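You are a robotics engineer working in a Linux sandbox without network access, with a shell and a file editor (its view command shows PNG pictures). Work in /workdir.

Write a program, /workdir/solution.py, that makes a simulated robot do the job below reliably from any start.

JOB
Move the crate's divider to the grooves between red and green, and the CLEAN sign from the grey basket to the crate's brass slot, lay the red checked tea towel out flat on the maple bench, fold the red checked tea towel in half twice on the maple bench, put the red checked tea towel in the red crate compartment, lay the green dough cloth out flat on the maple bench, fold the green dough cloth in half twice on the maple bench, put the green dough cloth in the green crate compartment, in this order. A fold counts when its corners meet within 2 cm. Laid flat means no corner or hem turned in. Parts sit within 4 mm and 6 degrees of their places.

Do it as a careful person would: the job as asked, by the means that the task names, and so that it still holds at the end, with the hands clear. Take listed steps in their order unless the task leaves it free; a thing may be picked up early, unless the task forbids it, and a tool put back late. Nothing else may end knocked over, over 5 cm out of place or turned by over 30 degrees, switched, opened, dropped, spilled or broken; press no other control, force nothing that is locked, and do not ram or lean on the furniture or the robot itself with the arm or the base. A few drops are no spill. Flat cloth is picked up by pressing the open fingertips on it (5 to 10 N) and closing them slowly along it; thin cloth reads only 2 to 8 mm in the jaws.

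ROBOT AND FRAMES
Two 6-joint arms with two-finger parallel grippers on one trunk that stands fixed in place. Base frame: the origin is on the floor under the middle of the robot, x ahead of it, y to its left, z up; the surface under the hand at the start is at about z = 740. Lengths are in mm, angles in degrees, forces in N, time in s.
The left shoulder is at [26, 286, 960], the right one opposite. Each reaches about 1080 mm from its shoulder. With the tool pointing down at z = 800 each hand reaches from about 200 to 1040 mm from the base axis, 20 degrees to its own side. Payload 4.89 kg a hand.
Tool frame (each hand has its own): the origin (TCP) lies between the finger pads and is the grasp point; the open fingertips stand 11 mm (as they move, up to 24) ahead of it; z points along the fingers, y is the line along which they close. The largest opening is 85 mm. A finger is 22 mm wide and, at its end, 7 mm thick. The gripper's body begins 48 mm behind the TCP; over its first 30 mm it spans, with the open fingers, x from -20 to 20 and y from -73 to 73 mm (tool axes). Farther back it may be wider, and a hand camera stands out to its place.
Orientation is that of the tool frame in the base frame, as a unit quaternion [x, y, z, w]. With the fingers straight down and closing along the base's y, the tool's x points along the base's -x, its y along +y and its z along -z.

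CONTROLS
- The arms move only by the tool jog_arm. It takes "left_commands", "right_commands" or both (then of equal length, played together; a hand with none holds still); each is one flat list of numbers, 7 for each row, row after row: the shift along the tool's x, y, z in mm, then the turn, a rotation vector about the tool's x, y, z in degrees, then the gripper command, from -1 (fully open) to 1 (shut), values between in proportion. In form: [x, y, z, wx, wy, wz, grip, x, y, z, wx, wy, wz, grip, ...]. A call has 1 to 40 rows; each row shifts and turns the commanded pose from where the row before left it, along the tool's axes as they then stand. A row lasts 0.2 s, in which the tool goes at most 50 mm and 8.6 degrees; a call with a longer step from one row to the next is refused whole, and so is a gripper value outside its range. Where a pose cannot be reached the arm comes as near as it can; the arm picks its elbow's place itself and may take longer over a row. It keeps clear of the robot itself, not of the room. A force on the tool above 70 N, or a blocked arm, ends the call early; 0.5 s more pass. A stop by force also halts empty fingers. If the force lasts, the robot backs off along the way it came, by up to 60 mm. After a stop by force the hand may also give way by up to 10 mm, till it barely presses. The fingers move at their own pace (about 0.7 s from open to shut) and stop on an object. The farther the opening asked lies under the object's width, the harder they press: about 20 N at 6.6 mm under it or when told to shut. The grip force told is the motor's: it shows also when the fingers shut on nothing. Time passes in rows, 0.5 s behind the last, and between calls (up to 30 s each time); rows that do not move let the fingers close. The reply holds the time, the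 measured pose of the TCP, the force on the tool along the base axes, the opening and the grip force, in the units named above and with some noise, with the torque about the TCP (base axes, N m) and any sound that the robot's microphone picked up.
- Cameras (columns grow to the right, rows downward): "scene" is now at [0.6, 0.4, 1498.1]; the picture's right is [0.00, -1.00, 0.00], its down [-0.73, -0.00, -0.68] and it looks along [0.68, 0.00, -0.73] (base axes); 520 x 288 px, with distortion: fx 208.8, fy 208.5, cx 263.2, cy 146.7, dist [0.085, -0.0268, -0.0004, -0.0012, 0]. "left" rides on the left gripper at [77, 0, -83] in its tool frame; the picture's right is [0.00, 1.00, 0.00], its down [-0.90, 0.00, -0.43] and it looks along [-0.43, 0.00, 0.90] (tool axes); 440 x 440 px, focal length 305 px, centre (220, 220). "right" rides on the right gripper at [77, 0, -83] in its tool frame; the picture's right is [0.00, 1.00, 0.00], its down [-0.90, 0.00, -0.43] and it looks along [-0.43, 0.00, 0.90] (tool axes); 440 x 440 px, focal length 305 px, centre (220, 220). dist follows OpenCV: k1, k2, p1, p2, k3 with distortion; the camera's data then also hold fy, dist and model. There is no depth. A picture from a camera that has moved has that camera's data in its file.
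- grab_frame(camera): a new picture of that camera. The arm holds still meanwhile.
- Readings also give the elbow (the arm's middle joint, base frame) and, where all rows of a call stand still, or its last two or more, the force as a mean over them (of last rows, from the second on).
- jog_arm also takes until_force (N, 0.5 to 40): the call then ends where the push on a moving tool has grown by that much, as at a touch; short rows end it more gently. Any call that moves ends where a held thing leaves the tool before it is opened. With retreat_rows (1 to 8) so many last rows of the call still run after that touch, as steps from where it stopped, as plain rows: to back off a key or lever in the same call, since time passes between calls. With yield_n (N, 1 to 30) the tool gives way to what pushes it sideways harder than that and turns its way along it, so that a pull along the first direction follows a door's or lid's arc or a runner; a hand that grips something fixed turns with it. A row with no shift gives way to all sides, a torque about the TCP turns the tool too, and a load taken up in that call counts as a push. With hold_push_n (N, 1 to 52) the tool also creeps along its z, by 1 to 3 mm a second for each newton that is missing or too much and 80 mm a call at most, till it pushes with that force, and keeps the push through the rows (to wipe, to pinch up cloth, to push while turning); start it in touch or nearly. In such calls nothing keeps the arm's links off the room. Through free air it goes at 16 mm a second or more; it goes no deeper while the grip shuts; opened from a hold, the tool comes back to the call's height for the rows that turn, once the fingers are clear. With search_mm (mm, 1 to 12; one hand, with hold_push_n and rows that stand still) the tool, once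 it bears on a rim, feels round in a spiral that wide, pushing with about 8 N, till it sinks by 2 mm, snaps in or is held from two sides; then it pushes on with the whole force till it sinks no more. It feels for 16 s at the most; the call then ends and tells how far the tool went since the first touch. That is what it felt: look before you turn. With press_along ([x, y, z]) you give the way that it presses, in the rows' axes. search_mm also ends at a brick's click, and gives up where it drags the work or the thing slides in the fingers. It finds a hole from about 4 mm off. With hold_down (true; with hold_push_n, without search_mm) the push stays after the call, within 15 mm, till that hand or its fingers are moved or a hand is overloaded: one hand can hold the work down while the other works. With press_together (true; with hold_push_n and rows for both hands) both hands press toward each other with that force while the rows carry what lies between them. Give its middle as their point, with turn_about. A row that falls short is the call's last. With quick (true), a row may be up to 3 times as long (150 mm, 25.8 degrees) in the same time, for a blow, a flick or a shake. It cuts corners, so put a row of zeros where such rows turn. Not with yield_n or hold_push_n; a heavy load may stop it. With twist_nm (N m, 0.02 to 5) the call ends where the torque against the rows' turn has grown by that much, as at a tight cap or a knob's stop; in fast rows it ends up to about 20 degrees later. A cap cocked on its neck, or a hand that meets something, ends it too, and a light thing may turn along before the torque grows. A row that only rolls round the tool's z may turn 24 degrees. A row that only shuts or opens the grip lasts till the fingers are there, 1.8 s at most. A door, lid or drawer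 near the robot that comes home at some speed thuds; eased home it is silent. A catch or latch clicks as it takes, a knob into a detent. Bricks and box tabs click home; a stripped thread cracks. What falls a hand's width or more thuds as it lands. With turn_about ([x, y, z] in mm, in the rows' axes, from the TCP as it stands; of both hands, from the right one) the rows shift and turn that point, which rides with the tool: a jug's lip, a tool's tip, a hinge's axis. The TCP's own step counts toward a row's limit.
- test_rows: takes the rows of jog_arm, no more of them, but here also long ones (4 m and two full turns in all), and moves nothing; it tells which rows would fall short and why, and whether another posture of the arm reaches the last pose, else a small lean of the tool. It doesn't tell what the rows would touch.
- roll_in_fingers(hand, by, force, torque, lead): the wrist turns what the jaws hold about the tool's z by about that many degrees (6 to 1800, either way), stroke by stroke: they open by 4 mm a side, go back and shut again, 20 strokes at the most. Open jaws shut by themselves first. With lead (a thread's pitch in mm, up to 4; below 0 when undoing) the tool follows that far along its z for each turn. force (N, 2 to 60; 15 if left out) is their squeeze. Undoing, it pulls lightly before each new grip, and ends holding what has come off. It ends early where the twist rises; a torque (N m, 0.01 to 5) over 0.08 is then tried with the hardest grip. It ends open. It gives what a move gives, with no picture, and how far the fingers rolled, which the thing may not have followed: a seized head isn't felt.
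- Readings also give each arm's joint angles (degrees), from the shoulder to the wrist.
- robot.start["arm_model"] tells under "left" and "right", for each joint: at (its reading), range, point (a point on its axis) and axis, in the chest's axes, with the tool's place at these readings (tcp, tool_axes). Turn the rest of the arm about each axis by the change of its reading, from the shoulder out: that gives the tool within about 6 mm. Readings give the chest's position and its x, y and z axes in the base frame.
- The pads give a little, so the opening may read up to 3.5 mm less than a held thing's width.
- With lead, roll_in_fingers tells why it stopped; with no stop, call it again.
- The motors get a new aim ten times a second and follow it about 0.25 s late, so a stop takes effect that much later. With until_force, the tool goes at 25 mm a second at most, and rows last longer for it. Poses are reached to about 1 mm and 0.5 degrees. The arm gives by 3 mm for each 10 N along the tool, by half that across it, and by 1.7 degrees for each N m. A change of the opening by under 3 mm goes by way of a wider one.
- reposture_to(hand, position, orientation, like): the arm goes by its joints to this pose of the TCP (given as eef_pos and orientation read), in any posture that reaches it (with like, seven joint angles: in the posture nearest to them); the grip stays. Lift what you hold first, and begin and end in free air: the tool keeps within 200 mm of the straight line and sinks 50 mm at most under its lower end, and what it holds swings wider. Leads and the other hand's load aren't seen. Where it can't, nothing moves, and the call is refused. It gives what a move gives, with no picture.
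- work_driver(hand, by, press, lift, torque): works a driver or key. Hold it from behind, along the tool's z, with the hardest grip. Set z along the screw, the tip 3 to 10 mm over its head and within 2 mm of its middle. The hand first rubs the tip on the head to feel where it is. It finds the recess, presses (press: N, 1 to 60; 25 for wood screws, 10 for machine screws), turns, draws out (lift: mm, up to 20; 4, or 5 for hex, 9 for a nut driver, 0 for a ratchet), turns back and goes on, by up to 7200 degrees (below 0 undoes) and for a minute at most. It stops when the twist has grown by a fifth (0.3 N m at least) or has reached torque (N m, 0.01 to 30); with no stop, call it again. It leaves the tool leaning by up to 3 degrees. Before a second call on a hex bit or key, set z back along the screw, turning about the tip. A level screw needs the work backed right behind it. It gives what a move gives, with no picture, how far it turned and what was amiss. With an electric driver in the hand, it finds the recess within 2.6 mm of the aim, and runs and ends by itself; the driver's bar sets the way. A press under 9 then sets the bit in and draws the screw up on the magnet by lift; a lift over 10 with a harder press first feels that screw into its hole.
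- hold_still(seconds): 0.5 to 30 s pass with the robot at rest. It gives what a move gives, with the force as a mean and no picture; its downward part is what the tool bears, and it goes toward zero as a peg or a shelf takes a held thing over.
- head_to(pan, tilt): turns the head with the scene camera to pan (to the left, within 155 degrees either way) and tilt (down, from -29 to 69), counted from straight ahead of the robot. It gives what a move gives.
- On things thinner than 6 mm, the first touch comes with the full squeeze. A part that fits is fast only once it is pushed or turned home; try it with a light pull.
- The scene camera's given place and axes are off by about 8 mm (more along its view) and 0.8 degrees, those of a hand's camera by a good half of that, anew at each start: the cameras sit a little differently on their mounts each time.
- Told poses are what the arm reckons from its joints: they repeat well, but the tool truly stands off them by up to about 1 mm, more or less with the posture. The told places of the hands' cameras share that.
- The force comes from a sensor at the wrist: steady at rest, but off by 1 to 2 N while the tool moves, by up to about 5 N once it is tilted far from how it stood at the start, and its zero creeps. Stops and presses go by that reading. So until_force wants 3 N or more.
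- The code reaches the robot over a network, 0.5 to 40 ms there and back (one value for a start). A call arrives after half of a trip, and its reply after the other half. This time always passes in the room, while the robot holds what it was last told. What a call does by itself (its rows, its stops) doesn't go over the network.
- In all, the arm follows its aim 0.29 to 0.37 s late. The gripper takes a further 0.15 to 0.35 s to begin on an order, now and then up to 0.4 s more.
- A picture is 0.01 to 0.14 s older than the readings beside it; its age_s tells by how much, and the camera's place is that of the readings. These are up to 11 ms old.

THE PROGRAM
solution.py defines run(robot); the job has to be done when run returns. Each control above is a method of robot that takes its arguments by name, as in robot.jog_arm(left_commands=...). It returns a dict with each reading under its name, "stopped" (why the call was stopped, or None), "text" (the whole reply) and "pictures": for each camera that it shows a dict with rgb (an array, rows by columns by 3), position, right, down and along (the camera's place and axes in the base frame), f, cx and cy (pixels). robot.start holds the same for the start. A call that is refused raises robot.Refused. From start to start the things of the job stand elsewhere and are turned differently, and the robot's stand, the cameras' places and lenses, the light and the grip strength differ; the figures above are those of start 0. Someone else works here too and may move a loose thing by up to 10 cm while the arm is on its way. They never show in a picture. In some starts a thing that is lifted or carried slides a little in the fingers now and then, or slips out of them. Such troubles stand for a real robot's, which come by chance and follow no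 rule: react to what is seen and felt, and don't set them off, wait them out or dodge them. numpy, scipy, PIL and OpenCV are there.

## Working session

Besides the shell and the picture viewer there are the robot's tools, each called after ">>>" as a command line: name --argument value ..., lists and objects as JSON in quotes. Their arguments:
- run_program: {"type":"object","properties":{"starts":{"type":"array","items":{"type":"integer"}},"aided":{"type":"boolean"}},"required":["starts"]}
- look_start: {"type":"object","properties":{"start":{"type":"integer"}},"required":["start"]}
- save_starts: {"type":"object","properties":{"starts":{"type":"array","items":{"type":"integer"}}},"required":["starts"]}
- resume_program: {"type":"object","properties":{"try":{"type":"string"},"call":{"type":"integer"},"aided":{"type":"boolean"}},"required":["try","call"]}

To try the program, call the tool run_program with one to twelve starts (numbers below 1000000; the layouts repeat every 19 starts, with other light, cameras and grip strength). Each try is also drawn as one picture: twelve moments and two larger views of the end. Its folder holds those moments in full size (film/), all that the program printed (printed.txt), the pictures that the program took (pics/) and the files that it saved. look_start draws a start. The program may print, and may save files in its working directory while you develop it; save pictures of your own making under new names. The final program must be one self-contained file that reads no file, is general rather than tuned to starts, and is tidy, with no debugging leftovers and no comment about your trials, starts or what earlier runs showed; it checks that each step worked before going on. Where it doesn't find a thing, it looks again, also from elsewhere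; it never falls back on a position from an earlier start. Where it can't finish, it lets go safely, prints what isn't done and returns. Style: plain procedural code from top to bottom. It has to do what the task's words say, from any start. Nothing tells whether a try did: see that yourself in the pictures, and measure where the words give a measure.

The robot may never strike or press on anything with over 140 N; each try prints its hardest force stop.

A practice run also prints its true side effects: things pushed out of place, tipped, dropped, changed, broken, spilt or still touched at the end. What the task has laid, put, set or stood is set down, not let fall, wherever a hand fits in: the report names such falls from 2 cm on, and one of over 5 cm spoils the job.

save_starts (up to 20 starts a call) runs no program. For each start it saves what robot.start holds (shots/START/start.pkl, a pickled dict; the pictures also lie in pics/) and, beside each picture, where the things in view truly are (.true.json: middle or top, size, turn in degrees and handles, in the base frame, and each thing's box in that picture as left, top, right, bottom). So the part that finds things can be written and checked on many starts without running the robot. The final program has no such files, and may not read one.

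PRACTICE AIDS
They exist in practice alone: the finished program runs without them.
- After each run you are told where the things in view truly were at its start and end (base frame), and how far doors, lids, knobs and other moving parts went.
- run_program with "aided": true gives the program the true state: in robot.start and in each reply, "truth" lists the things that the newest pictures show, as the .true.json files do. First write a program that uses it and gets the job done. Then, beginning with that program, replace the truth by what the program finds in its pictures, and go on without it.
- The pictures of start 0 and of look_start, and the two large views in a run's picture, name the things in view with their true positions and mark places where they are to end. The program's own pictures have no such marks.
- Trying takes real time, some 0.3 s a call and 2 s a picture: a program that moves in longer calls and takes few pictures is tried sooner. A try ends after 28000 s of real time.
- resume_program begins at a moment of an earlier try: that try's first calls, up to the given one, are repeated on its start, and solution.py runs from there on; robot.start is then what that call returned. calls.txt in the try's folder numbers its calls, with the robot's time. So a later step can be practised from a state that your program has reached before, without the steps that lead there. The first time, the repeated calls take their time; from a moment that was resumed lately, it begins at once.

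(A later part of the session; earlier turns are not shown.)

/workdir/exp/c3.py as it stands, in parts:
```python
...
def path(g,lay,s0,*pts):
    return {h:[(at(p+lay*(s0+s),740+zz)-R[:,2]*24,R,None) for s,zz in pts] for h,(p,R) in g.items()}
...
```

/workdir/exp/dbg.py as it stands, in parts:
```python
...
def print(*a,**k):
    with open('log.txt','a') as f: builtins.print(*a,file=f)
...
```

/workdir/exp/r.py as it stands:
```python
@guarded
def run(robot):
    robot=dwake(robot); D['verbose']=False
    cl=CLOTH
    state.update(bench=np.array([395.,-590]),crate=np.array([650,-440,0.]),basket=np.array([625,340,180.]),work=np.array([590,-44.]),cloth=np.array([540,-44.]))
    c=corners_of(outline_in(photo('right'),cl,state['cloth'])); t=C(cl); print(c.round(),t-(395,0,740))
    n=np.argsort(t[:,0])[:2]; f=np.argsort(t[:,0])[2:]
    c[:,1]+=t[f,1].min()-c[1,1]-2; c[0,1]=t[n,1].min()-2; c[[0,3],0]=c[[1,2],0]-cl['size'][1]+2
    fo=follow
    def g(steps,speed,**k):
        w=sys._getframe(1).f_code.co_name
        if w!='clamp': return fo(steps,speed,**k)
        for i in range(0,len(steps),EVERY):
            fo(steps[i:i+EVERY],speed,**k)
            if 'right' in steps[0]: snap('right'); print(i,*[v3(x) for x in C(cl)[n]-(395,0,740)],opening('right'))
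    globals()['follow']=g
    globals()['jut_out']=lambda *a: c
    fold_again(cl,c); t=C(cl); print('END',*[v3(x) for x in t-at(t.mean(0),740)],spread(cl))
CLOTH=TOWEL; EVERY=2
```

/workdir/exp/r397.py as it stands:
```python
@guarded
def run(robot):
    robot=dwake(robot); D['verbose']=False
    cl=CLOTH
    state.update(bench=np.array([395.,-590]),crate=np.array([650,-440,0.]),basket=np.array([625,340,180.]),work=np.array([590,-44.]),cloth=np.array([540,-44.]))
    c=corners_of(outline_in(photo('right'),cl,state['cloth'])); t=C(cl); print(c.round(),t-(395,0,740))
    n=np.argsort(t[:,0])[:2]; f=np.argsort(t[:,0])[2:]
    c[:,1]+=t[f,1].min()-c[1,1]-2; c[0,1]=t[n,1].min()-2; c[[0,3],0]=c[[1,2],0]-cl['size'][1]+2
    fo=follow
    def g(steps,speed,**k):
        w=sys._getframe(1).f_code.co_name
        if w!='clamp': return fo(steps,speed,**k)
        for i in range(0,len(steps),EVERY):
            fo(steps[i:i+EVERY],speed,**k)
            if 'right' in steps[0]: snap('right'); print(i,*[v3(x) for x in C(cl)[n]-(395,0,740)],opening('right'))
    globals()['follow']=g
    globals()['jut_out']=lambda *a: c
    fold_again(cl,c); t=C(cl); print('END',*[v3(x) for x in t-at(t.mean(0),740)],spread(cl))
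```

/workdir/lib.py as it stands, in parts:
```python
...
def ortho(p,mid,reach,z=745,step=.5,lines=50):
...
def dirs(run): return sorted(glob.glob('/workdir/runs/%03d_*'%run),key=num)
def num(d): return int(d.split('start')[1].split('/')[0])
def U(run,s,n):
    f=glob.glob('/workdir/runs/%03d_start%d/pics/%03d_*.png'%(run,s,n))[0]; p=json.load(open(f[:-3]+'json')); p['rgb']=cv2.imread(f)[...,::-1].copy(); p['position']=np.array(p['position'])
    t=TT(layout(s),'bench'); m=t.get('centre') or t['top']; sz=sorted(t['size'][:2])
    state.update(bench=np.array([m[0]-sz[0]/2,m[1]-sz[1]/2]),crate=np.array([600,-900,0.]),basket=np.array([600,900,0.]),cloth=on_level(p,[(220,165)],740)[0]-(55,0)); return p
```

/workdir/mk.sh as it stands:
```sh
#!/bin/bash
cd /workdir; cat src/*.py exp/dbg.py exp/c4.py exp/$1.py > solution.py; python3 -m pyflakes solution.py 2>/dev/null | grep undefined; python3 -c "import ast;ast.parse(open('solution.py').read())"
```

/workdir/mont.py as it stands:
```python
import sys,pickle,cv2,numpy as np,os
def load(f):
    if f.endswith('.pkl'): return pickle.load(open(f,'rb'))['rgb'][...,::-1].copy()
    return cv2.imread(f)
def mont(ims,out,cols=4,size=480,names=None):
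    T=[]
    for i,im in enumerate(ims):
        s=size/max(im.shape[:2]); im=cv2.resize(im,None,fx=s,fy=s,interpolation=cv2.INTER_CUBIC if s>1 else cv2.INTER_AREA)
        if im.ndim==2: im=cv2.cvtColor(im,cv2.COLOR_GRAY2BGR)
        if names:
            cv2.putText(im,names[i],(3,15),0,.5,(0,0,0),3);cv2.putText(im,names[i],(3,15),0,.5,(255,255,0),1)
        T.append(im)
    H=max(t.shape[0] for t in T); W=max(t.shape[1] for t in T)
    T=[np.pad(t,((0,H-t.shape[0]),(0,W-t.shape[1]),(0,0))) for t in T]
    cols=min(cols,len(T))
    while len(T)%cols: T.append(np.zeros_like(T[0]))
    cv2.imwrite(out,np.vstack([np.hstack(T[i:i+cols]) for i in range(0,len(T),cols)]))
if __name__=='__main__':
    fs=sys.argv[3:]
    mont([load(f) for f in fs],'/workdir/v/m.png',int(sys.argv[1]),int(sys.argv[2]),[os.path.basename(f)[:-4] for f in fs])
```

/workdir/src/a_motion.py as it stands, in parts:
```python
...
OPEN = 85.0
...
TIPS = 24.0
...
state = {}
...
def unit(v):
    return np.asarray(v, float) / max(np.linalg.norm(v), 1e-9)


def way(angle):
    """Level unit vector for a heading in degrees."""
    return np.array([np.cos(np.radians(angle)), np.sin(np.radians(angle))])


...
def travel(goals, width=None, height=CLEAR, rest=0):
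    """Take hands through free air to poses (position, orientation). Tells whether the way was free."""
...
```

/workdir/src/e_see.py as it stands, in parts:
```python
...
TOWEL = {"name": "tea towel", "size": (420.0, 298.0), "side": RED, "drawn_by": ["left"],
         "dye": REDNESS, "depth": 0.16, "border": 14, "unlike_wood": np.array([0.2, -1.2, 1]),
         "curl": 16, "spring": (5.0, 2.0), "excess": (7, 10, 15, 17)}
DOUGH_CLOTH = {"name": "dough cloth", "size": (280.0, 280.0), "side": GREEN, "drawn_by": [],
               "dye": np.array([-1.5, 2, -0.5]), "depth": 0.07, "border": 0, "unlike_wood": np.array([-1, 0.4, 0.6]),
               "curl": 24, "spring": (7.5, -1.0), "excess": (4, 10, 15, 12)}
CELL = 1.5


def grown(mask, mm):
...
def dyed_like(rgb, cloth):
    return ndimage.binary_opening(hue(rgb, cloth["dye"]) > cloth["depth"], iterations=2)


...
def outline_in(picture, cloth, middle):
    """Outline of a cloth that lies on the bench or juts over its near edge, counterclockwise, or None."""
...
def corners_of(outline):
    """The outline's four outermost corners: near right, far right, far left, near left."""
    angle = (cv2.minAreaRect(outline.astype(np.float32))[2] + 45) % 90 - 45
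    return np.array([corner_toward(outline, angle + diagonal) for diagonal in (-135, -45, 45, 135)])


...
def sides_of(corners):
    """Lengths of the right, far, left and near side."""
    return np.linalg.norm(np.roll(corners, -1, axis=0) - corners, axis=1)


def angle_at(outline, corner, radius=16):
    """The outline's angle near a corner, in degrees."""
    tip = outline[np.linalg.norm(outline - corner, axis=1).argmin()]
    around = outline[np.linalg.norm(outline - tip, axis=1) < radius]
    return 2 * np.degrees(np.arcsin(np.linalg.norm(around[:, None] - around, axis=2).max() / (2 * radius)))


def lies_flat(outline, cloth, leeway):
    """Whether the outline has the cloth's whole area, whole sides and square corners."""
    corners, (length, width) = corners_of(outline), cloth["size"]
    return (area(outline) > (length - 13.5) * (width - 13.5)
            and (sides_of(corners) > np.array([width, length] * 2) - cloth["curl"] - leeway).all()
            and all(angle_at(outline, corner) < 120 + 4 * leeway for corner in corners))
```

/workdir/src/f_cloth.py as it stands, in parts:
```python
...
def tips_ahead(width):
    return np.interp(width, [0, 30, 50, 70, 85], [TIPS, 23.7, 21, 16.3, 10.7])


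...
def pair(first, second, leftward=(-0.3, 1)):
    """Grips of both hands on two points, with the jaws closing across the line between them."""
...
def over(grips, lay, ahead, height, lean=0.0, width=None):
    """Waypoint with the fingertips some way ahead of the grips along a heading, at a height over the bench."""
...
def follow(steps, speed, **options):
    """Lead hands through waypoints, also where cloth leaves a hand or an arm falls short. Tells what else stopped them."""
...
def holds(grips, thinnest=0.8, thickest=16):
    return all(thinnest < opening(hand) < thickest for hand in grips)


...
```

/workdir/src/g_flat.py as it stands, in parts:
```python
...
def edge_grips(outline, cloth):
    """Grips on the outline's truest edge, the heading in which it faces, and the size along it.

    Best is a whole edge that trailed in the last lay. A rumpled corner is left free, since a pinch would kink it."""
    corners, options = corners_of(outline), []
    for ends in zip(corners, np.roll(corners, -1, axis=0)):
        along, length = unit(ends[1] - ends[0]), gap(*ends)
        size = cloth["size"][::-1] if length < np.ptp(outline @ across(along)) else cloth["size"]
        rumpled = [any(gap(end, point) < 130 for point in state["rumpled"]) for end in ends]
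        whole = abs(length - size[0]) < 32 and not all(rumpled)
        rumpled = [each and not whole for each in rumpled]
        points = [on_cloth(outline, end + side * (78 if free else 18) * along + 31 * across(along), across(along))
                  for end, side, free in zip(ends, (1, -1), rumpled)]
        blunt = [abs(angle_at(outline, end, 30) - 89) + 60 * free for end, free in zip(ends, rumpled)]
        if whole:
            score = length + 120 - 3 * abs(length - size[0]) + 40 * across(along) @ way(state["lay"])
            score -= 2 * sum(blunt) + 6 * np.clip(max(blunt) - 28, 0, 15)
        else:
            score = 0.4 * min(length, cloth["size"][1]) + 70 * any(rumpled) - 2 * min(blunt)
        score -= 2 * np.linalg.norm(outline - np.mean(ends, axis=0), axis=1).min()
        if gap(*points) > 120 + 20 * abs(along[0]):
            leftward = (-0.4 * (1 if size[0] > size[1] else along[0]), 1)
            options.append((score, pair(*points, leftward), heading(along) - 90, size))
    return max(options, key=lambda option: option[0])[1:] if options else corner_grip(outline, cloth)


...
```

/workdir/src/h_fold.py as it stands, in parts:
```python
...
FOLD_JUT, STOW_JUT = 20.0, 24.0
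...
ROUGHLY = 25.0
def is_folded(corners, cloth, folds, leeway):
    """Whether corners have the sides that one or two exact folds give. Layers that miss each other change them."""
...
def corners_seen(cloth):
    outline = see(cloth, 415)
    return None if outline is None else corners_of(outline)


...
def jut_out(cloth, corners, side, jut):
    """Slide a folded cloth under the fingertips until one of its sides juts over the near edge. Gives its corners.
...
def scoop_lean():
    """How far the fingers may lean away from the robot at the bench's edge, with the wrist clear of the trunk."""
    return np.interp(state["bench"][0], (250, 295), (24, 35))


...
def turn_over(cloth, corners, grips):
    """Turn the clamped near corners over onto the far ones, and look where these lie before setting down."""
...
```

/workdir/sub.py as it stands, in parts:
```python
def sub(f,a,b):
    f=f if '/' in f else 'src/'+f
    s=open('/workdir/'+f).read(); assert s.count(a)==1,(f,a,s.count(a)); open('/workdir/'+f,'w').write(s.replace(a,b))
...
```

View /workdir/v/m.png

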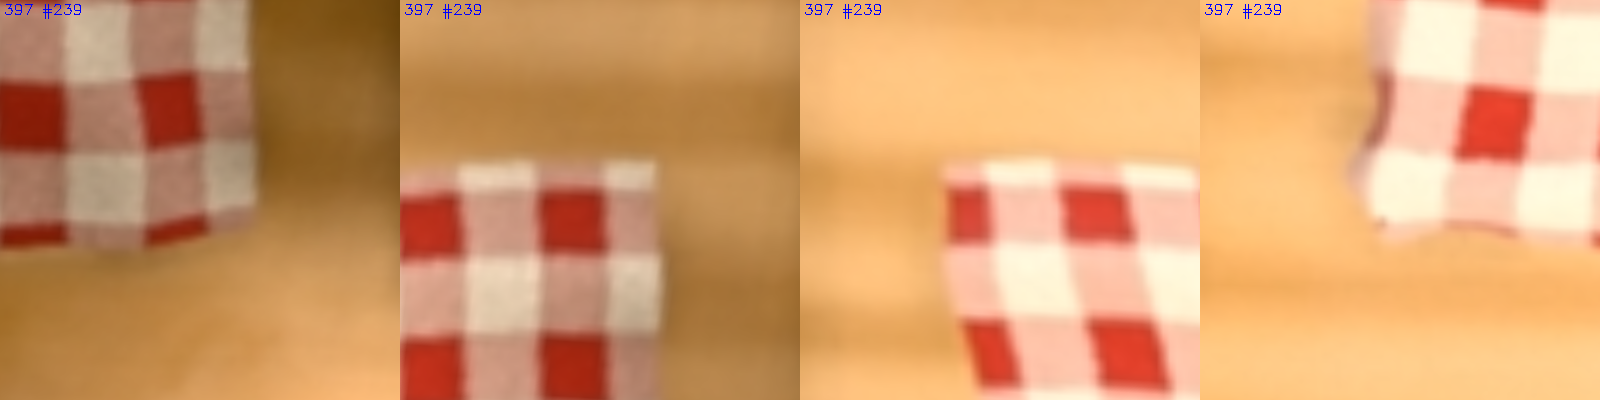

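```bash
cd /workdir && nproc; cat fin.py | head -30; python3 fin.py 0 | awk '{print}' | tail -70 | cut -c1-110; ls runs | sed 's/_.*//' | uniq -c | tail -22 | tr '\n' ' '
```

```text
2
import numpy as np,itertools,sys
lo=int(sys.argv[1]) if len(sys.argv)>1 else 0
for k in (0,1):
  for l in open('fin.txt'):
    w=l.split(); 
    if int(w[0])<lo: continue
    m=np.array(eval(w[2+2*k]),float); c=np.array(eval(w[3+2*k]),float); a=np.radians(float(w[1])-90)
    R=np.array([[np.cos(a),np.sin(a)],[-np.sin(a),np.cos(a)]]); q=(c[:,:2]-m)@R.T; q*=np.sign(q.mean(0)); q-=q.mean(0)
    print('tg'[k],w[0],'S%5.1f'%max(np.linalg.norm(x-y) for x,y in itertools.combinations(c,2)),' '.join('(%3d,%3d,%2d)'%(round(x),round(y),z-747) for (x,y),z in zip(q,c[:,2])))
t 370 S 12.2 (  0,  1, 0) (  0, -6,10) (  2,  2,11) ( -3,  3, 3)
t 371 S 15.1 (  3,  3, 2) ( -4, -5,13) ( -1,  0,13) (  2,  2, 4)
t 372 S 11.4 (  3,  1, 0) ( -4, -5, 7) ( -2,  2, 5) (  3,  3, 4)
t 373 S 20.2 (  7,  5, 5) ( -5,  6, 2) ( -5, -1, 0) (  4,-10,10)
t 374 S 12.7 (  6,  4, 4) ( -3,  4, 1) ( -4, -2, 0) (  0, -6, 8)
t 375 S 26.5 ( -2,  2, 0) ( -6, -3,23) (  8,  0, 1) (  0,  1, 2)
t 376 S 13.2 ( -1,  3, 0) ( -1, -7, 8) (  1,  2, 4) (  1,  2, 2)
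t 377 S 15.1 (  7,  5, 5) ( -3,  4, 2) ( -4, -4, 0) (  1, -4,11)
t 378 S 15.9 (  6,  7, 5) ( -1, -2, 1) (  2, -5, 0) ( -7,  0,11)
t 379 S 12.1 (  6,  4, 8) ( -4,  3, 6) ( -2, -2, 3) (  0, -5,10)
t 380 S 18.4 ( 12,  1, 4) ( -5,  5, 0) ( -3, -1, 0) ( -4, -4,13)
t 381 S 15.4 (  0,  2, 0) ( -4, -3,14) (  3, -1, 3) (  1,  2, 2)
t 383 S 13.6 (  5, -6, 0) ( -8, -3, 5) (  0,  6, 1) (  3,  3, 1)
t 384 S 16.0 (  6,  3, 5) ( -2,  3, 4) ( -7, -1, 0) (  4, -6,10)
t 385 S 17.2 (  4,  0, 0) ( -4, -6,14) (  0,  2, 3) (  1,  4, 2)
t 386 S  9.8 (  1,  0, 0) ( -4, -2, 8) ( -1,  1, 6) (  4,  1, 4)
t 387 S 10.6 (  3,  1, 0) ( -4, -3, 7) ( -2,  2, 5) (  4,  1, 5)
t 388 S 11.4 (  3, -1, 0) ( -5, -5, 7) ( -1,  3, 6) (  2,  3, 3)
t 389 S 14.0 (  1,  3, 0) ( -4, -7, 9) (  1,  1, 8) (  2,  2, 5)
t 390 S 13.2 (  1,  1, 0) ( -4, -4,11) (  3,  1, 2) (  0,  2, 1)
t 391 S 16.4 (  0,  4, 0) (  1,-10, 7) (  0,  1, 5) ( -2,  5, 2)
t 392 S 11.4 (  3,  0, 0) ( -6,  0, 6) ( -3,  1, 4) (  5, -2, 4)
t 393 S  9.7 (  3,  0, 0) ( -3, -5, 5) ( -3,  3, 3) (  3,  2, 2)
t 395 S 13.0 (  2,  0, 0) ( -6, -4, 7) (  0,  2, 6) (  4,  2, 3)
t 396 S  9.4 (  2,  2, 0) ( -2, -4, 6) (  0,  0, 4) (  1,  1, 2)
t 397 S 34.7 (  9,  6, 0) (-17,-14,11) (  3,  4, 5) (  6,  5, 4)
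t 398 S 11.7 (  4,  0, 0) ( -5, -5, 6) ( -1,  2, 4) (  2,  3, 2)
t 399 S  9.9 (  2,  0, 0) ( -4, -3, 7) ( -1,  2, 5) (  3,  1, 5)
t 400 S 12.7 (  1,  3, 0) ( -3, -7, 7) ( -1,  3, 6) (  2,  1, 3)
t 401 S 14.1 (  4,  5, 1) ( -2,  4, 1) ( -3, -3, 0) (  1, -6,10)
t 403 S 13.3 (  6,  2, 0) ( -6, -3, 5) ( -6, -1, 4) (  6,  2, 3)
t 404 S 11.6 (  3,  1, 0) ( -5, -4, 5) ( -2,  2, 3) (  5,  1, 2)
t 406 S 11.4 (  2,  1, 0) ( -5, -3, 7) ( -1,  1, 4) (  4,  1, 2)
t 408 S 10.9 (  0,  3, 0) ( -2, -6, 6) (  1,  1, 3) (  2,  2, 1)
t 409 S 11.0 (  4,  0, 0) ( -4, -2, 8) (  1,  1, 5) (  0,  1, 3)
g 370 S  9.9 (  1,  4, 5) ( -2, -4, 0) ( -1,  1, 2) (  1,  0, 3)
g 371 S  9.2 ( -2,  2, 5) ( -1, -4, 0) (  4,  4, 2) ( -1, -2, 3)
g 372 S 19.3 ( -5,  8, 5) (  2, -9, 0) (  2,  2, 1) (  1, -1, 3)
g 373 S 20.1 ( -5, 10, 7) (  2, -7, 0) (  5, -3, 2) ( -2,  0, 2)
g 374 S 10.7 ( -4,  2, 8) (  3,  0, 0) (  3,  2, 1) ( -2, -3, 3)
g 375 S 12.4 ( -1,  6, 6) (  0, -5, 0) (  1,  1, 2) (  1, -2, 3)
g 376 S 17.1 (  4, -1, 8) ( -8, -3, 0) ( -4,  4, 2) (  9,  0, 0)
g 377 S 15.4 (  6, -1, 8) ( -7, -3, 0) ( -4,  3, 2) (  6,  2, 0)
g 378 S  9.3 ( -3,  3, 7) (  2, -1, 0) (  2,  1, 2) ( -1, -3, 3)
g 379 S 10.2 (  0,  3, 8) ( -2, -3, 0) ( -1,  1, 2) (  4, -2, 2)
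g 380 S  9.3 ( -1,  4, 6) (  2, -3, 0) (  2,  1, 2) ( -2, -2, 3)
g 381 S 22.0 ( -2,  0, 7) ( -6, -9, 0) ( -4,  6, 0) ( 13,  3, 1)
g 383 S 10.7 (  0,  3, 8) (  1, -4, 0) (  0,  2, 2) (  0, -1, 3)
g 384 S 16.3 ( -1, -2,13) ( -6, -4, 0) ( -1,  3, 2) (  8,  3, 2)
g 385 S 13.4 ( -2,  5, 8) (  0, -5, 0) (  0,  2, 2) (  2, -2, 4)
g 386 S 12.3 ( -7,  4, 5) (  2, -3, 0) (  2,  3, 1) (  3, -4, 3)
g 387 S 16.6 ( -3,  2,15) (  0, -4, 0) ( -1,  4, 2) (  3, -3, 2)
g 388 S 11.2 ( -3,  5, 6) (  2, -3, 0) (  1,  3, 1) (  1, -5, 3)
g 389 S 14.0 (  4,  3, 0) (  1,  1, 2) (  1,  1, 3) ( -7, -4, 5)
g 390 S 15.7 (  5, -2, 4) ( -9, -2, 0) ( -3,  3, 2) (  7,  1, 0)
g 391 S 25.1 ( -5, 12, 6) (  2,-12, 0) (  0,  3, 1) (  3, -3, 4)
g 392 S 12.7 ( -4,  3, 8) (  3, -5, 0) (  4,  2, 2) ( -3,  0, 3)
g 393 S 18.2 ( -9,  1, 8) (  7, -5, 0) (  5,  4, 2) ( -3,  1, 4)
g 395 S  8.1 ( -1,  2, 5) (  1,  0, 0) (  1,  3, 2) ( -1, -5, 3)
g 396 S  8.6 ( -4,  2, 4) (  3, -1, 0) (  3,  2, 2) ( -1, -4, 3)
g 397 S 10.5 ( -1,  0, 5) (  3, -1, 0) (  3,  4, 2) ( -5, -3, 3)
g 398 S  6.7 (  1,  0, 6) ( -2, -2, 0) (  0,  3, 2) (  1,  0, 4)
g 399 S  8.1 (  0,  0, 7) ( -2,  0, 0) (  1,  4, 2) (  0, -4, 3)
g 400 S  9.6 ( -3,  3, 8) (  2, -1, 0) (  1,  3, 1) (  0, -5, 3)
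g 401 S 42.6 (  6,  9, 0) (  5,  9, 4) (  8,  1, 6) (-19,-19,19)
g 403 S  7.3 (  0, -1, 6) (  0, -3, 0) (  0,  5, 2) (  0, -2, 3)
g 404 S  8.1 (  0,  1, 5) (  1,  0, 0) (  1,  3, 2) ( -2, -4, 3)
g 406 S 11.2 ( -3,  6, 5) (  1, -4, 0) (  2,  1, 2) (  0, -3, 3)
g 408 S  9.3 (  2,  1, 5) (  0,  0, 0) ( -1,  4, 2) (  0, -5, 3)
g 409 S 18.2 ( -2, -3, 9) ( -8, -2, 0) ( -1,  6, 2) ( 11, -1, 0)
      8 052       8 053      12 054      12 055      12 056      12 057       1 058      12 059      12 061      12 062      10 063       1 064      12 065      12 066      12 067      12 068      12 069       1 070       1 071       1 072      12 073       1 074 
```

```bash
cd /workdir && cat > fl.py <<'E'
exec(open('/workdir/lib.py').read())
from multiprocessing import Pool
cv2.setNumThreads(1)
def one(d):
    run,s=int(d.split('/')[-1][:3]),num(d); out=[]
    fs=sorted(glob.glob(d+'/pics/*_right.json')); fs=[f for f in fs if 'true' not in f]
    js=[json.load(open(f)) for f in fs]
    dist=[(j['position'][2]-740)/-j['along'][2] for j in js]
    for i in range(len(fs)-1):
        if dist[i]>470 and abs(dist[i+1]-415)<22 and -250<js[i]['position'][1]<200:
            n=int(os.path.basename(fs[i])[:3])
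            try: p=U(run,s,n)
            except Exception as e: continue
            for cl in (TOWEL,DOUGH_CLOTH):
                if dyed_like(p['rgb'][40:230,120:320],cl).mean()<.12: continue
                o=outline_in(p,cl,state['cloth']+(55,0))
                if o is not None and lies_flat(o,cl,7): out.append(dict(run=run,s=s,n=n,k=cl['name'][0],o=o,p=p))
    return out
if __name__=='__main__':
    ds=[d for r in range(54,74) if r not in (58,64,70,71,72) for d in dirs(r)]
    with Pool(2) as pl: R=sum(pl.map(one,ds),[])
    pickle.dump(R,open('/tmp/flats.pkl','wb')); print(len(ds),len(R),sum(r['k']=='t' for r in R))
E
time OMP_NUM_THREADS=1 python3 fl.py
```

```text
166 218 111
real	0m56.194s
user	1m30.614s
sys	0m6.401s
```

```bash
cd /workdir && cat > fl2.py <<'E'
exec(open('/workdir/lib.py').read())
R=pickle.load(open('/tmp/flats.pkl','rb'))
def ragged(o,c,reach=45):
    i=np.linalg.norm(o-c,axis=1).argmin(); r=np.roll(o,-i,axis=0); out=[]; lines=[]
    for e in (r,r[::-1]):
        e=e[:np.argmax(np.linalg.norm(e-c,axis=1)>reach)]; f=e[np.linalg.norm(e-c,axis=1)>5]
        m=f.mean(0); u,s,vt=np.linalg.svd(f-m,full_matrices=False); out.append(s[1]/np.sqrt(len(f))); lines.append((vt[1],vt[1]@m))
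    x=np.linalg.solve([l[0] for l in lines],[l[1] for l in lines])
    return max(out),sum(out),np.linalg.norm(o-x,axis=1).min(),np.linalg.norm(o-c,axis=1).min()
rows=[]
for r in R:
    c=corners_of(r['o'])
    for i in range(4): rows.append((r,i,c[i],c.mean(0),[angle_at(r['o'],c[i]),*ragged(r['o'],c[i]),angle_at(r['o'],c[i],10)]))
def show(rs,size=160,cols=12):
    ims=[]
    for r,i,c,m,f in rs:
        im,px=ortho(r['p'],c+18*unit(m-c),44,746,88/size,0); im=cv2.resize(im,(size,size))
        cv2.putText(im,'%d/%d/%d c%d'%(r['run'],r['s'],r['n'],i),(2,11),0,.4,(255,0,0),1); cv2.putText(im,'%d %.1f %.1f %.1f %.1f %d'%tuple(f),(2,size-4),0,.36,(0,0,0),1); ims.append(im)
    mont(ims,'/workdir/v/m.png',cols,size)
if __name__=='__main__':
    for k in 'td':
        F=np.array([x[4] for x in rows if x[0]['k']==k]); print(k,len(F)); print(np.percentile(F,(50,75,90,95,98,100),axis=0).round(2).tolist())
    for x in rows:
        if x[0]['s'] in (397,401): print(x[0]['s'],x[0]['n'],x[0]['k'],x[1],np.round(x[4],2).tolist())
    j=int(sys.argv[1])
    show(sum([sorted([x for x in rows if x[0]['k']==k],key=lambda x:-x[4][j])[:36] for k in 'td'],[]))
E
python3 fl2.py 2
```

```text
t 444
[[99.47, 0.77, 1.22, 3.17, 3.38, 105.74], [101.72, 0.95, 1.51, 3.79, 4.26, 105.74], [105.93, 1.22, 1.77, 4.43, 4.38, 116.1], [112.05, 1.37, 2.03, 4.78, 5.43, 116.1], [119.04, 1.59, 2.4, 5.09, 6.52, 117.55], [131.05, 3.03, 4.57, 6.01, 9.62, 132.55]]
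d 428
[[88.35, 0.57, 0.95, 2.58, 2.16, 95.88], [93.64, 0.73, 1.2, 3.23, 3.07, 95.88], [94.14, 0.91, 1.44, 3.76, 3.38, 105.74], [99.47, 1.08, 1.66, 4.03, 3.44, 105.74], [105.4, 1.29, 2.12, 4.22, 4.32, 105.74], [131.05, 2.89, 3.79, 5.53, 8.75, 116.1]]
397 239 t 0 [105.4, 0.54, 1.07, 3.14, 4.24, 105.74]
397 239 t 1 [93.64, 0.71, 1.21, 2.71, 2.12, 95.88]
397 239 t 2 [93.64, 1.42, 1.42, 2.94, 2.12, 87.49]
397 239 t 3 [113.15, 1.9, 3.0, 5.59, 7.5, 116.1]
397 319 d 0 [88.35, 0.45, 0.45, 1.88, 2.12, 87.49]
397 319 d 1 [93.64, 0.27, 0.27, 2.23, 2.12, 95.88]
397 319 d 2 [88.35, 0.57, 1.0, 2.55, 2.12, 95.88]
397 319 d 3 [83.04, 0.47, 0.94, 3.36, 2.12, 87.49]
401 135 t 0 [105.93, 0.72, 1.41, 2.02, 3.37, 97.18]
401 135 t 1 [88.35, 0.62, 1.04, 2.01, 2.14, 95.88]
401 135 t 2 [105.93, 0.99, 1.44, 4.68, 3.37, 105.74]
401 135 t 3 [99.47, 0.82, 1.25, 4.43, 4.27, 116.1]
401 174 t 0 [94.14, 0.98, 1.57, 2.82, 4.27, 87.49]
401 174 t 1 [88.35, 0.77, 1.27, 1.81, 2.16, 95.88]
401 174 t 2 [99.47, 0.76, 1.51, 2.14, 3.37, 105.74]
401 174 t 3 [94.14, 0.46, 0.46, 2.01, 3.36, 97.18]
401 257 d 0 [81.27, 1.26, 1.7, 0.74, 2.14, 80.36]
401 257 d 1 [88.35, 0.58, 0.58, 1.82, 2.16, 87.49]
401 257 d 2 [94.14, 1.21, 1.67, 4.31, 3.29, 97.18]
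401 257 d 3 [88.35, 0.54, 0.54, 3.56, 2.26, 95.88]
401 278 d 0 [99.47, 0.43, 0.7, 2.32, 2.12, 95.88]
401 278 d 1 [88.35, 0.47, 0.91, 3.57, 2.12, 95.88]
401 278 d 2 [83.55, 0.53, 0.94, 3.32, 2.12, 87.49]
401 278 d 3 [88.35, 0.49, 0.86, 3.37, 2.12, 87.49]
```

View /workdir/v/m.png

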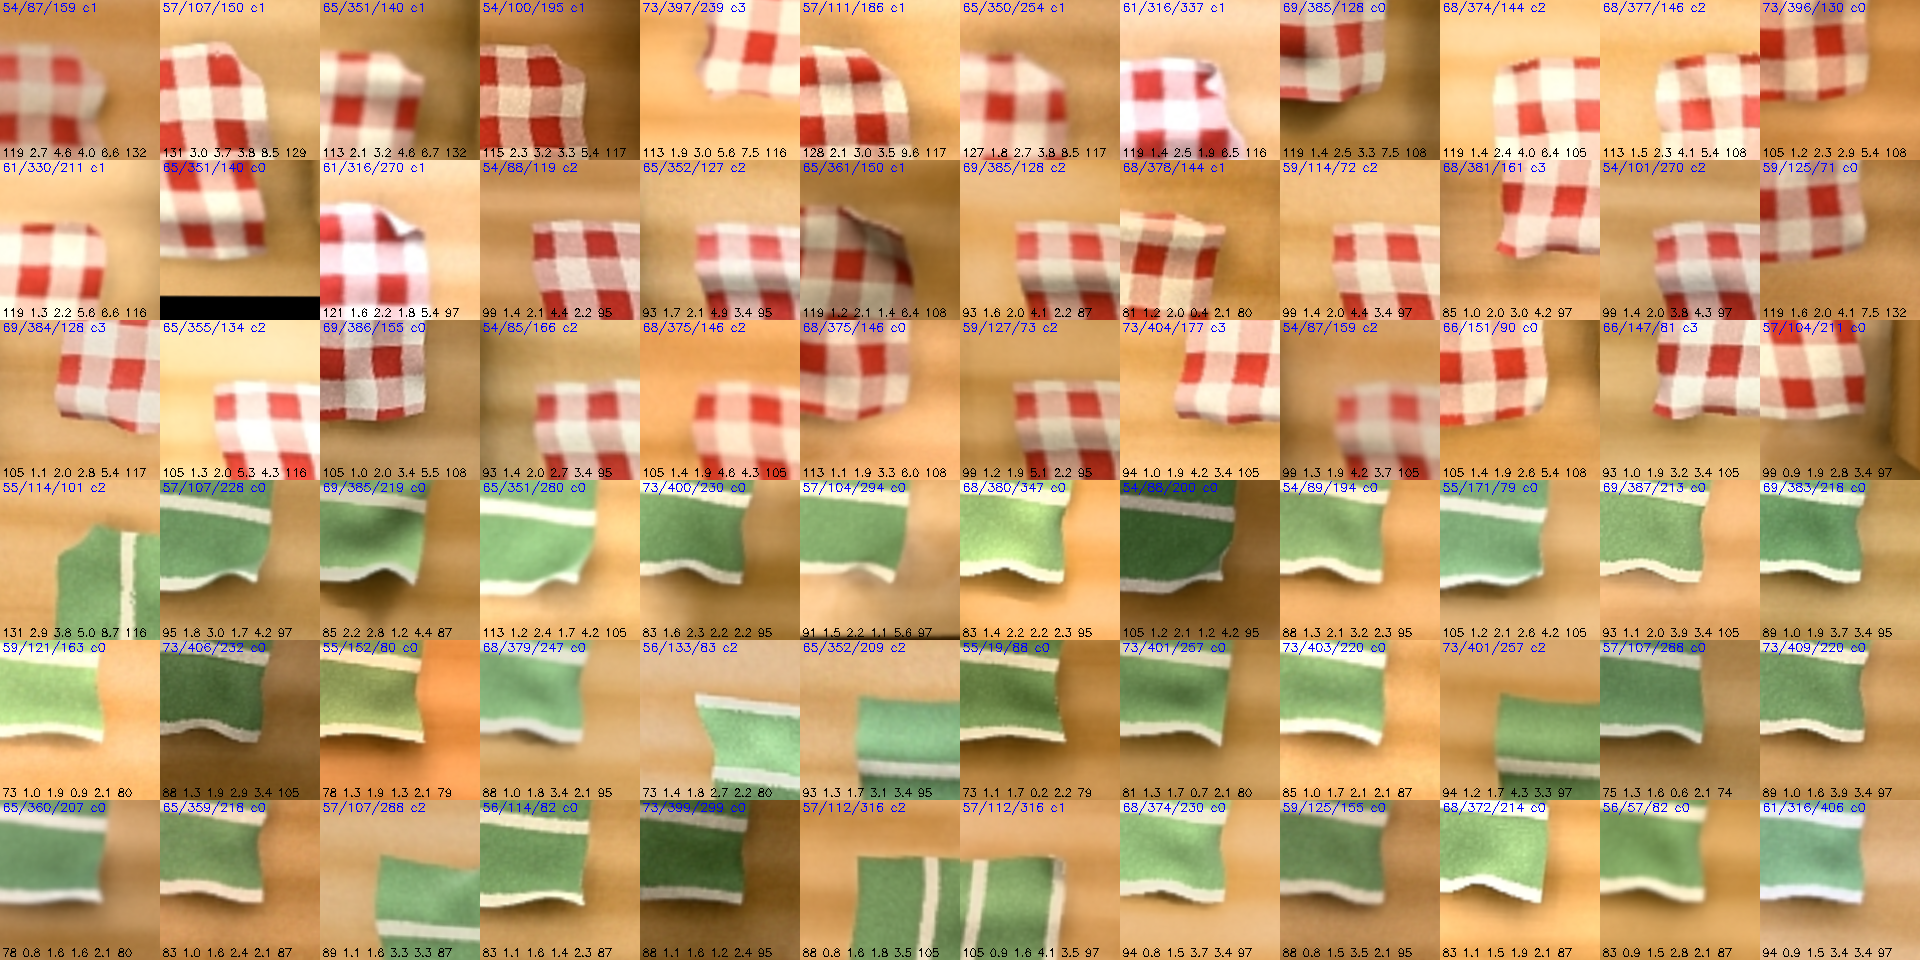

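```bash
cd /workdir && python3 - <<'E'
import cv2,numpy as np
ims=[]
for n in (257,267,278,290,298,303,313,322):
    im=cv2.imread('/workdir/runs/073_start401/pics/%03d_right.png'%n)[:300,60:360]; im=cv2.resize(im,(480,480),interpolation=cv2.INTER_CUBIC); cv2.putText(im,str(n),(5,20),0,.7,(255,0,0),2); ims.append(im)
cv2.imwrite('/workdir/v/m.png',np.vstack([np.hstack(ims[:4]),np.hstack(ims[4:])]))
E
```

```text
(no output)
```

View /workdir/v/m.png

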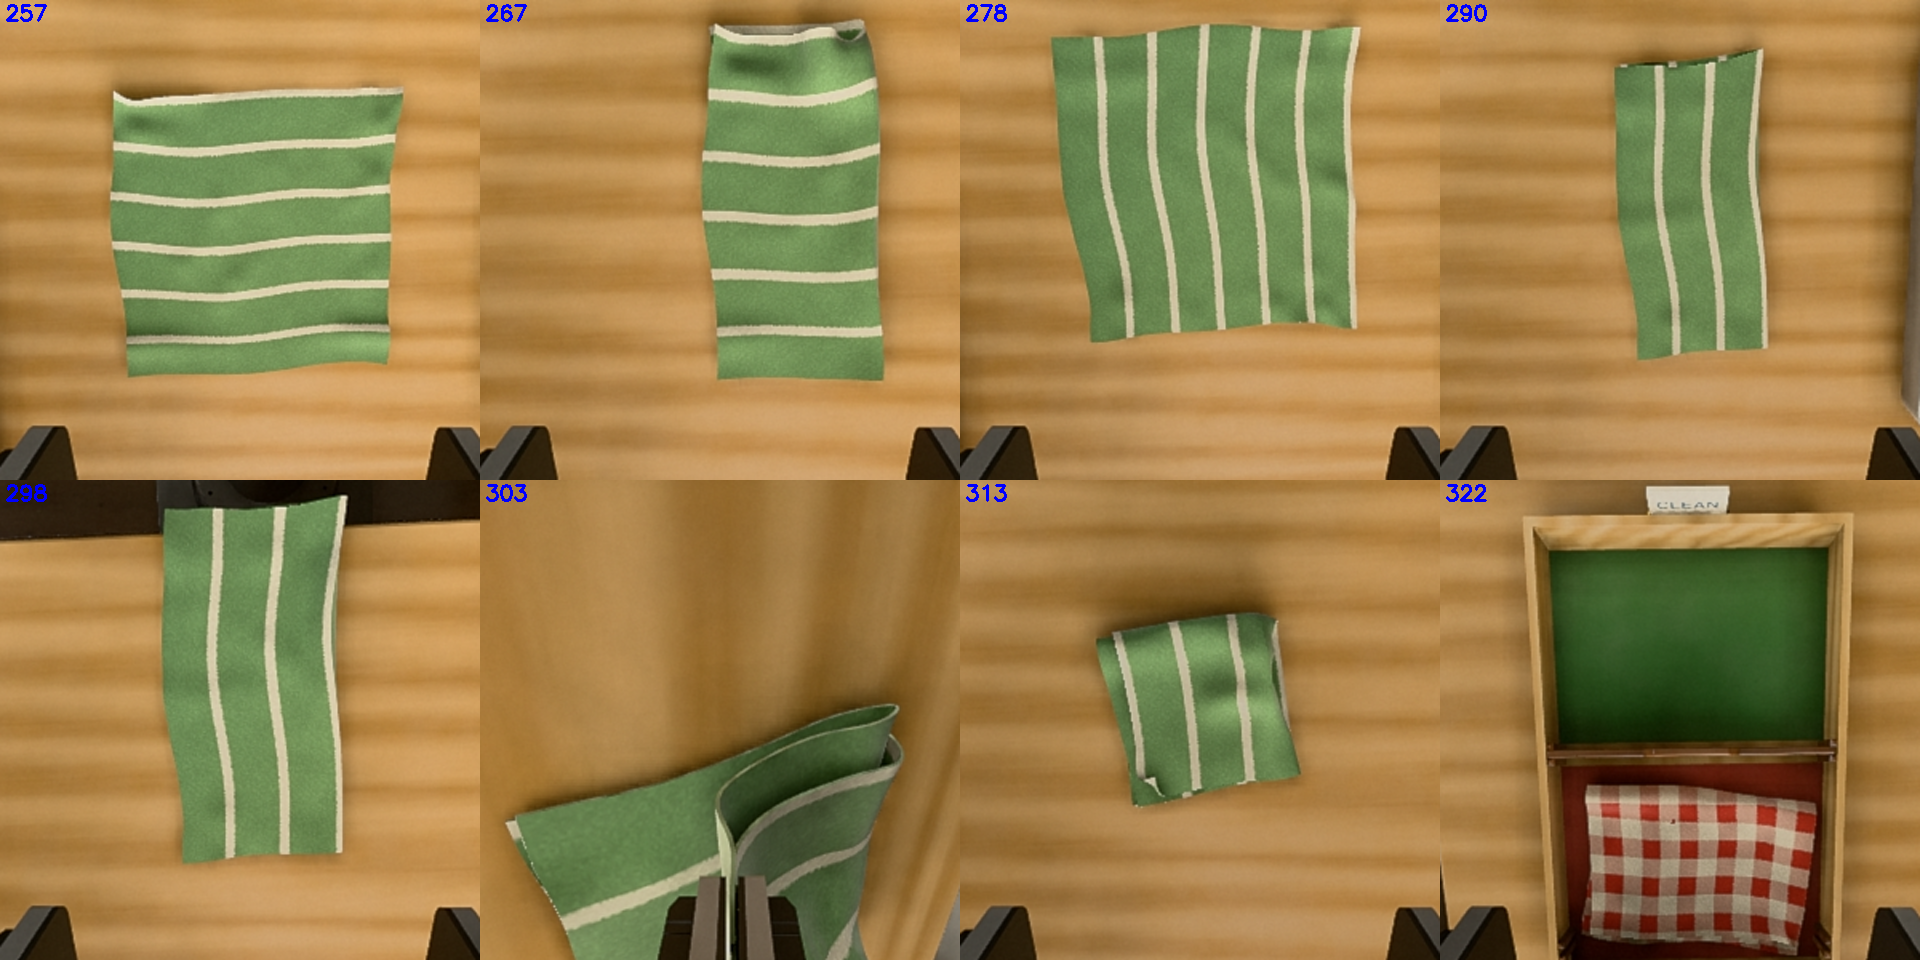

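```bash
cd /workdir && cat > /tmp/ed.py <<'E'
from sub import *
sub('src/e_see.py','''def lies_flat(outline, cloth, leeway):
    """Whether the outline has the cloth's whole area, whole sides and square corners."""
''','''def tuck_at(outline, corner):
    """Measure of a turned-in tip, in mm: it falls short of the corner, and the hems beside it do not run straight."""
    apart = np.linalg.norm(outline - corner, axis=1)
    outline, apart = (np.roll(each, -apart.argmin(), axis=0) for each in (outline, apart))
    tuck = apart[0] / 3
    for order in (1, -1):
        hem = outline[::order][(apart[::order] > 5) & (np.maximum.accumulate(apart[::order]) <= 45)]
        tuck += np.sqrt(abs(np.linalg.eigvalsh(np.cov(hem.T))[0])) if len(hem) > 2 else TUCKED
    return tuck


def lies_flat(outline, cloth, leeway):
    """Whether the outline has the cloth's whole area, whole sides and square corners with their tips out."""
''')
sub('src/e_see.py','''            and all(angle_at(outline, corner) < 120 + 4 * leeway for corner in corners))''','''            and all(angle_at(outline, corner) < 120 + 4 * leeway for corner in corners)
            and all(tuck_at(outline, corner) < TUCKED + leeway ** 2 / 12 for corner in corners))''')
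sub('src/e_see.py','CELL = 1.5\n','CELL = 1.5\nTUCKED = 4.7\n')
sub('src/g_flat.py','''        blunt = [abs(angle_at(outline, end, 30) - 89) + 60 * free for end, free in zip(ends, rumpled)]
''','''        blunt = [max(abs(angle_at(outline, end, 30) - 89), 28 * (tuck_at(outline, end) > TUCKED)) + 60 * free
                 for end, free in zip(ends, rumpled)]
''')
E
cat sub.py | head -20; PYTHONPATH=/workdir python3 /tmp/ed.py
cat > /tmp/t.py <<'E'
exec(open('/workdir/lib.py').read())
R=pickle.load(open('/tmp/flats.pkl','rb'))
L=sorted([(round(max(tuck_at(r['o'],c) for c in corners_of(r['o'])),1),r['k'],r['run'],r['s'],r['n']) for r in R],reverse=True)
print(L[:24])
E
python3 /tmp/t.py
cat > exp/trace.py <<'E'
def clamp(grips, layers, sweep=0):
    lean = scoop_lean()

    def lower_tip(ahead, height, width):
        tips = (ahead, height) + way(lean) * width / 2 + way(lean - 90) * (TIPS - tips_ahead(width))
        inward = np.interp(width, SPAN, (0, sweep))
        return over({**grips, "right": (grips["right"][0] + (0, inward), grips["right"][1])}, 0, *tips, lean, width)

    travel({hand: step[:2] for hand, step in lower_tip(-40, 12, OPEN).items()}, OPEN)
    follow([lower_tip(*step) for step in (
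        (-36, -14, OPEN), (-23, -26, OPEN), (-10, -30, OPEN), (-9, -22, 76), (-8, -14, 66), (-7, -7, 56), (-6, -2, 48),
        (-5, 2, 40), (-4, 4, 32), (-3, 5, 24), (-2, 6, 16), (-1, 6.5, 8), (0, 7, 0))], 80, rest=1)
    if holds(grips, thinnest=0.35 + 0.8 * layers):
        return True
    follow([lower_tip(*step) for step in ((-8, 0, 24), (-14, -6, 48), (-26, -12, 80), (-38, -10, 80), (-38, 30, 80))], 50)
    return False

def fold_again(cloth, corners):
    near = state["bench"][0]
    for more in (0, 5, 10):
        corners = jut_out(cloth, corners, 3, FOLD_JUT + more)
        if not is_folded(corners, cloth, 1, ROUGHLY):
            break
        grips = pair(np.array([near, corners[0][1] + RIN + SWEEP]), np.array([near, corners[3][1] - 15]))
        grips["right"] = (grips["right"][0] - (0, SWEEP), grips["right"][1])
        if clamp(grips, 2, SWEEP):
            turn_over(cloth, corners, grips)
            break
    return corners_seen(cloth)
E
(cat exp/trace.py exp/r397.py; echo "CLOTH=TOWEL; EVERY=2; SPAN=(12,40); SWEEP=24; RIN=16") > exp/r.py; ./mk.sh r
```

```text
def sub(f,a,b):
    f=f if '/' in f else 'src/'+f
    s=open('/workdir/'+f).read(); assert s.count(a)==1,(f,a,s.count(a)); open('/workdir/'+f,'w').write(s.replace(a,b))
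def redef(f,name,new):
    import re
    f=f if '/' in f else 'src/'+f
    s=open('/workdir/'+f).read(); m=re.search(r'^def %s\(.*?(?=^\S(?!\s*\))|\Z)'%name,s[0:],re.S|re.M) 
    a=s.index('def %s('%name); m=re.search(r'\n\n\n(?=\S)',s[a:]); b=a+m.start()+1 if m else len(s)
    open('/workdir/'+f,'w').write(s[:a]+new.lstrip('\n')+s[b:] if new else s[:a]+s[b+2:])
[(np.float64(6.8), 't', 54, 87, 159), (np.float64(6.8), 'd', 55, 114, 101), (np.float64(6.6), 't', 57, 107, 150), (np.float64(6.2), 't', 57, 111, 186), (np.float64(5.6), 't', 73, 397, 239), (np.float64(5.6), 't', 65, 350, 254), (np.float64(5.5), 't', 65, 351, 140), (np.float64(5.1), 't', 69, 385, 128), (np.float64(5.0), 't', 54, 100, 195), (np.float64(4.8), 't', 61, 316, 337), (np.float64(4.6), 't', 59, 125, 71), (np.float64(4.5), 't', 68, 374, 144), (np.float64(4.5), 't', 61, 330, 211), (np.float64(4.4), 'd', 57, 107, 228), (np.float64(4.3), 'd', 69, 385, 219), (np.float64(4.2), 't', 68, 377, 146), (np.float64(4.2), 't', 65, 361, 150), (np.float64(4.2), 'd', 57, 104, 294), (np.float64(4.1), 't', 73, 396, 130), (np.float64(4.0), 't', 68, 375, 146), (np.float64(4.0), 't', 61, 316, 270), (np.float64(3.9), 't', 61, 312, 120), (np.float64(3.8), 't', 69, 386, 155), (np.float64(3.8), 't', 69, 384, 128)]
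```

>>> resume_program --try "073_start397" --call 215 --aided true

```text
start 397: the program ran to its end; ended at 531 s after 29 calls; force stops 0; side effects: none; picture: runs/075_start397/film.png
truly, at the start (base frame, mm): linen crate middle [724.0, -281.0, 765.0], turned 57.0 degrees; crate divider middle [583.0, -190.0, 779.0], turned 57.0 degrees; clean sign middle [426.0, 359.0, 781.0], turned -93.0 degrees; red checked tea towel middle [707.0, 343.0, 759.0], its own corners [[812.0, 446.0, 746.0], [617.0, 459.0, 768.0], [630.0, 239.0, 747.0], [788.0, 232.0, 749.0]], 32% lying open; maple bench top [810.0, 90.0, 740.0], turned 90.0 degrees; red crate compartment top [641.0, -227.0, 746.0], turned 57.0 degrees; green dough cloth middle [535.0, 354.0, 758.0], its own corners [[617.0, 432.0, 766.0], [447.0, 454.0, 753.0], [438.0, 260.0, 745.0], [623.0, 253.0, 745.0]], 46% lying open; green crate compartment top [808.0, -335.0, 746.0], turned 57.0 degrees; grey wash basket middle [619.0, 348.0, 767.0], turned -93.0 degrees
truly, at the end (base frame, mm): linen crate middle [635.0, -437.0, 765.0], turned 89.0 degrees; crate divider middle [642.0, -435.0, 779.0], turned 89.0 degrees; red checked tea towel middle [599.0, -57.0, 745.0], its own corners [[684.0, -148.0, 741.0], [656.0, -137.0, 753.0], [676.0, -154.0, 744.0], [684.0, -147.0, 745.0]], 27% lying open; maple bench top [810.0, 90.0, 740.0], turned 90.0 degrees; green dough cloth middle [537.0, 341.0, 757.0], its own corners [[634.0, 425.0, 745.0], [442.0, 437.0, 754.0], [442.0, 242.0, 745.0], [640.0, 245.0, 745.0]], 49% lying open; grey wash basket middle [619.0, 339.0, 767.0], turned -90.0 degrees
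```

```bash
cd /workdir && cat runs/075_start397/log.txt; sed -n 246,258p runs/073_start401/calls.txt; python3 - <<'E'
exec(open('/workdir/lib.py').read())
p=U(73,401,298); print(state['bench'],state['cloth']); print(corners_of(outline_in(p,DOUGH_CLOTH,state['cloth'])))
p=U(73,401,290); c=corners_of(outline_in(p,DOUGH_CLOTH,state['cloth'])); print(c,sides_of(c))
E
cat de.py; python3 de.py 2>/dev/null | tail -30
```

```text
[[ 367. -147.]
 [ 667. -151.]
 [ 662.   55.]
 [ 363.   60.]] [[ 275. -149.    1.]
 [  -9. -127.    1.]
 [ -20. -146.   13.]
 [ 274. -149.    4.]]
0 (-20,-146,13) (-9,-127,1) 85.0
2 (-20,-146,13) (-9,-126,1) 76.4
4 (-20,-146,13) (-9,-127,1) 57.3
6 (-19,-145,19) (-9,-126,4) 42.5
8 (-2,-146,36) (1,-131,16) 24.6
10 (-9,-151,30) (-4,-136,11) 8.2
  #15 jog 2r 7s t=509 l [379.7, 46.1, 765.7] F[-0.9, -0.9, 1.3] o2.3 g41.3 r [381.5, -133.7, 767.6] F[-1.6, 0.8, 0.7] o2.7 g26.5 stopped in row 2 (left hand): the held thing left the tool; the comman 
12 (-13,-151,28) (-4,-136,12) 2.7
END (9,-2,1) (-19,10,13) (1,-8,4) (9,0,5) 32
246 658.2 s jog_arm
247 660.0 s jog_arm
248 661.9 s jog_arm
249 664.9 s jog_arm
250 666.0 s jog_arm
251 668.6 s jog_arm
252 668.7 s grab_frame
253 673.0 s jog_arm
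254 676.9 s jog_arm
255 681.9 s jog_arm
256 681.9 s grab_frame
257 682.0 s grab_frame
258 683.8 s jog_arm
[ 395. -690.] [492.5 -51. ]
[[ 363.4 -115.4]
 [ 644.  -118.6]
 [ 641.2   16.5]
 [ 362.1   27.3]]
[[446.1 -61.7]
 [725.2 -58.6]
 [720.6  78. ]
 [437.1  76.4]] [279.1 136.7 283.5 138.4]
# de.py tea|dough RUNS : the top corner against its partner through the stages (inward along, inward across, z)
exec(open('/workdir/lib.py').read())
import re
name=sys.argv[1]; rows=[]
I=lambda v:'(%3d,%3d,%3d)'%tuple(np.round(v))
for run in map(int,sys.argv[2:]):
  for d in dirs(run):
    fs=sorted(glob.glob(d+'/p*right.pkl')); ps=[P(f) for f in fs]
    for i,p in enumerate(ps):
      if 'turn_over' not in p.get('who',[]) or (name=='tea')==bool(p['state']['filled']): continue
      pre=[q for q in ps[:i] if 'see' in q['who'] and TT(q,name)]; post=[q for q in ps[i+1:] if 'see' in q['who']][:1]
      k=max([j for j,q in enumerate(pre) if TT(q,name)['lies_open']>.85],default=None)
      if k is None or not post or not TT(post[0],name): continue
      F,A,B,E=[np.array(TT(q,name)['own_corners']) for q in (pre[k],pre[k+1],pre[-1],post[0])]
      n=np.argsort(F[:,0])[:2]; pa,top=n[np.argsort(F[n,1])]
      if np.ptp(B[:,1])>60: continue
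      e=(E[top]-E[pa])*(-1,1,1); S=max(gap(a,b) for a in E for b in E)
      rows.append((np.linalg.norm(e),'%d %3d c%d z%2d F1%s J%s%3d op%.1f F2%s S%d'%(run,num(d),top,F[top,2]-740,I(A[top]-A[pa]),I(B[top]-B[pa]),B[pa,2]-740,p['open']['right'],I(e),S)))
rows.sort(reverse=True); print(len(rows))
for r in rows[:13]+rows[len(rows)//2:][:3]: print(r[1])
```

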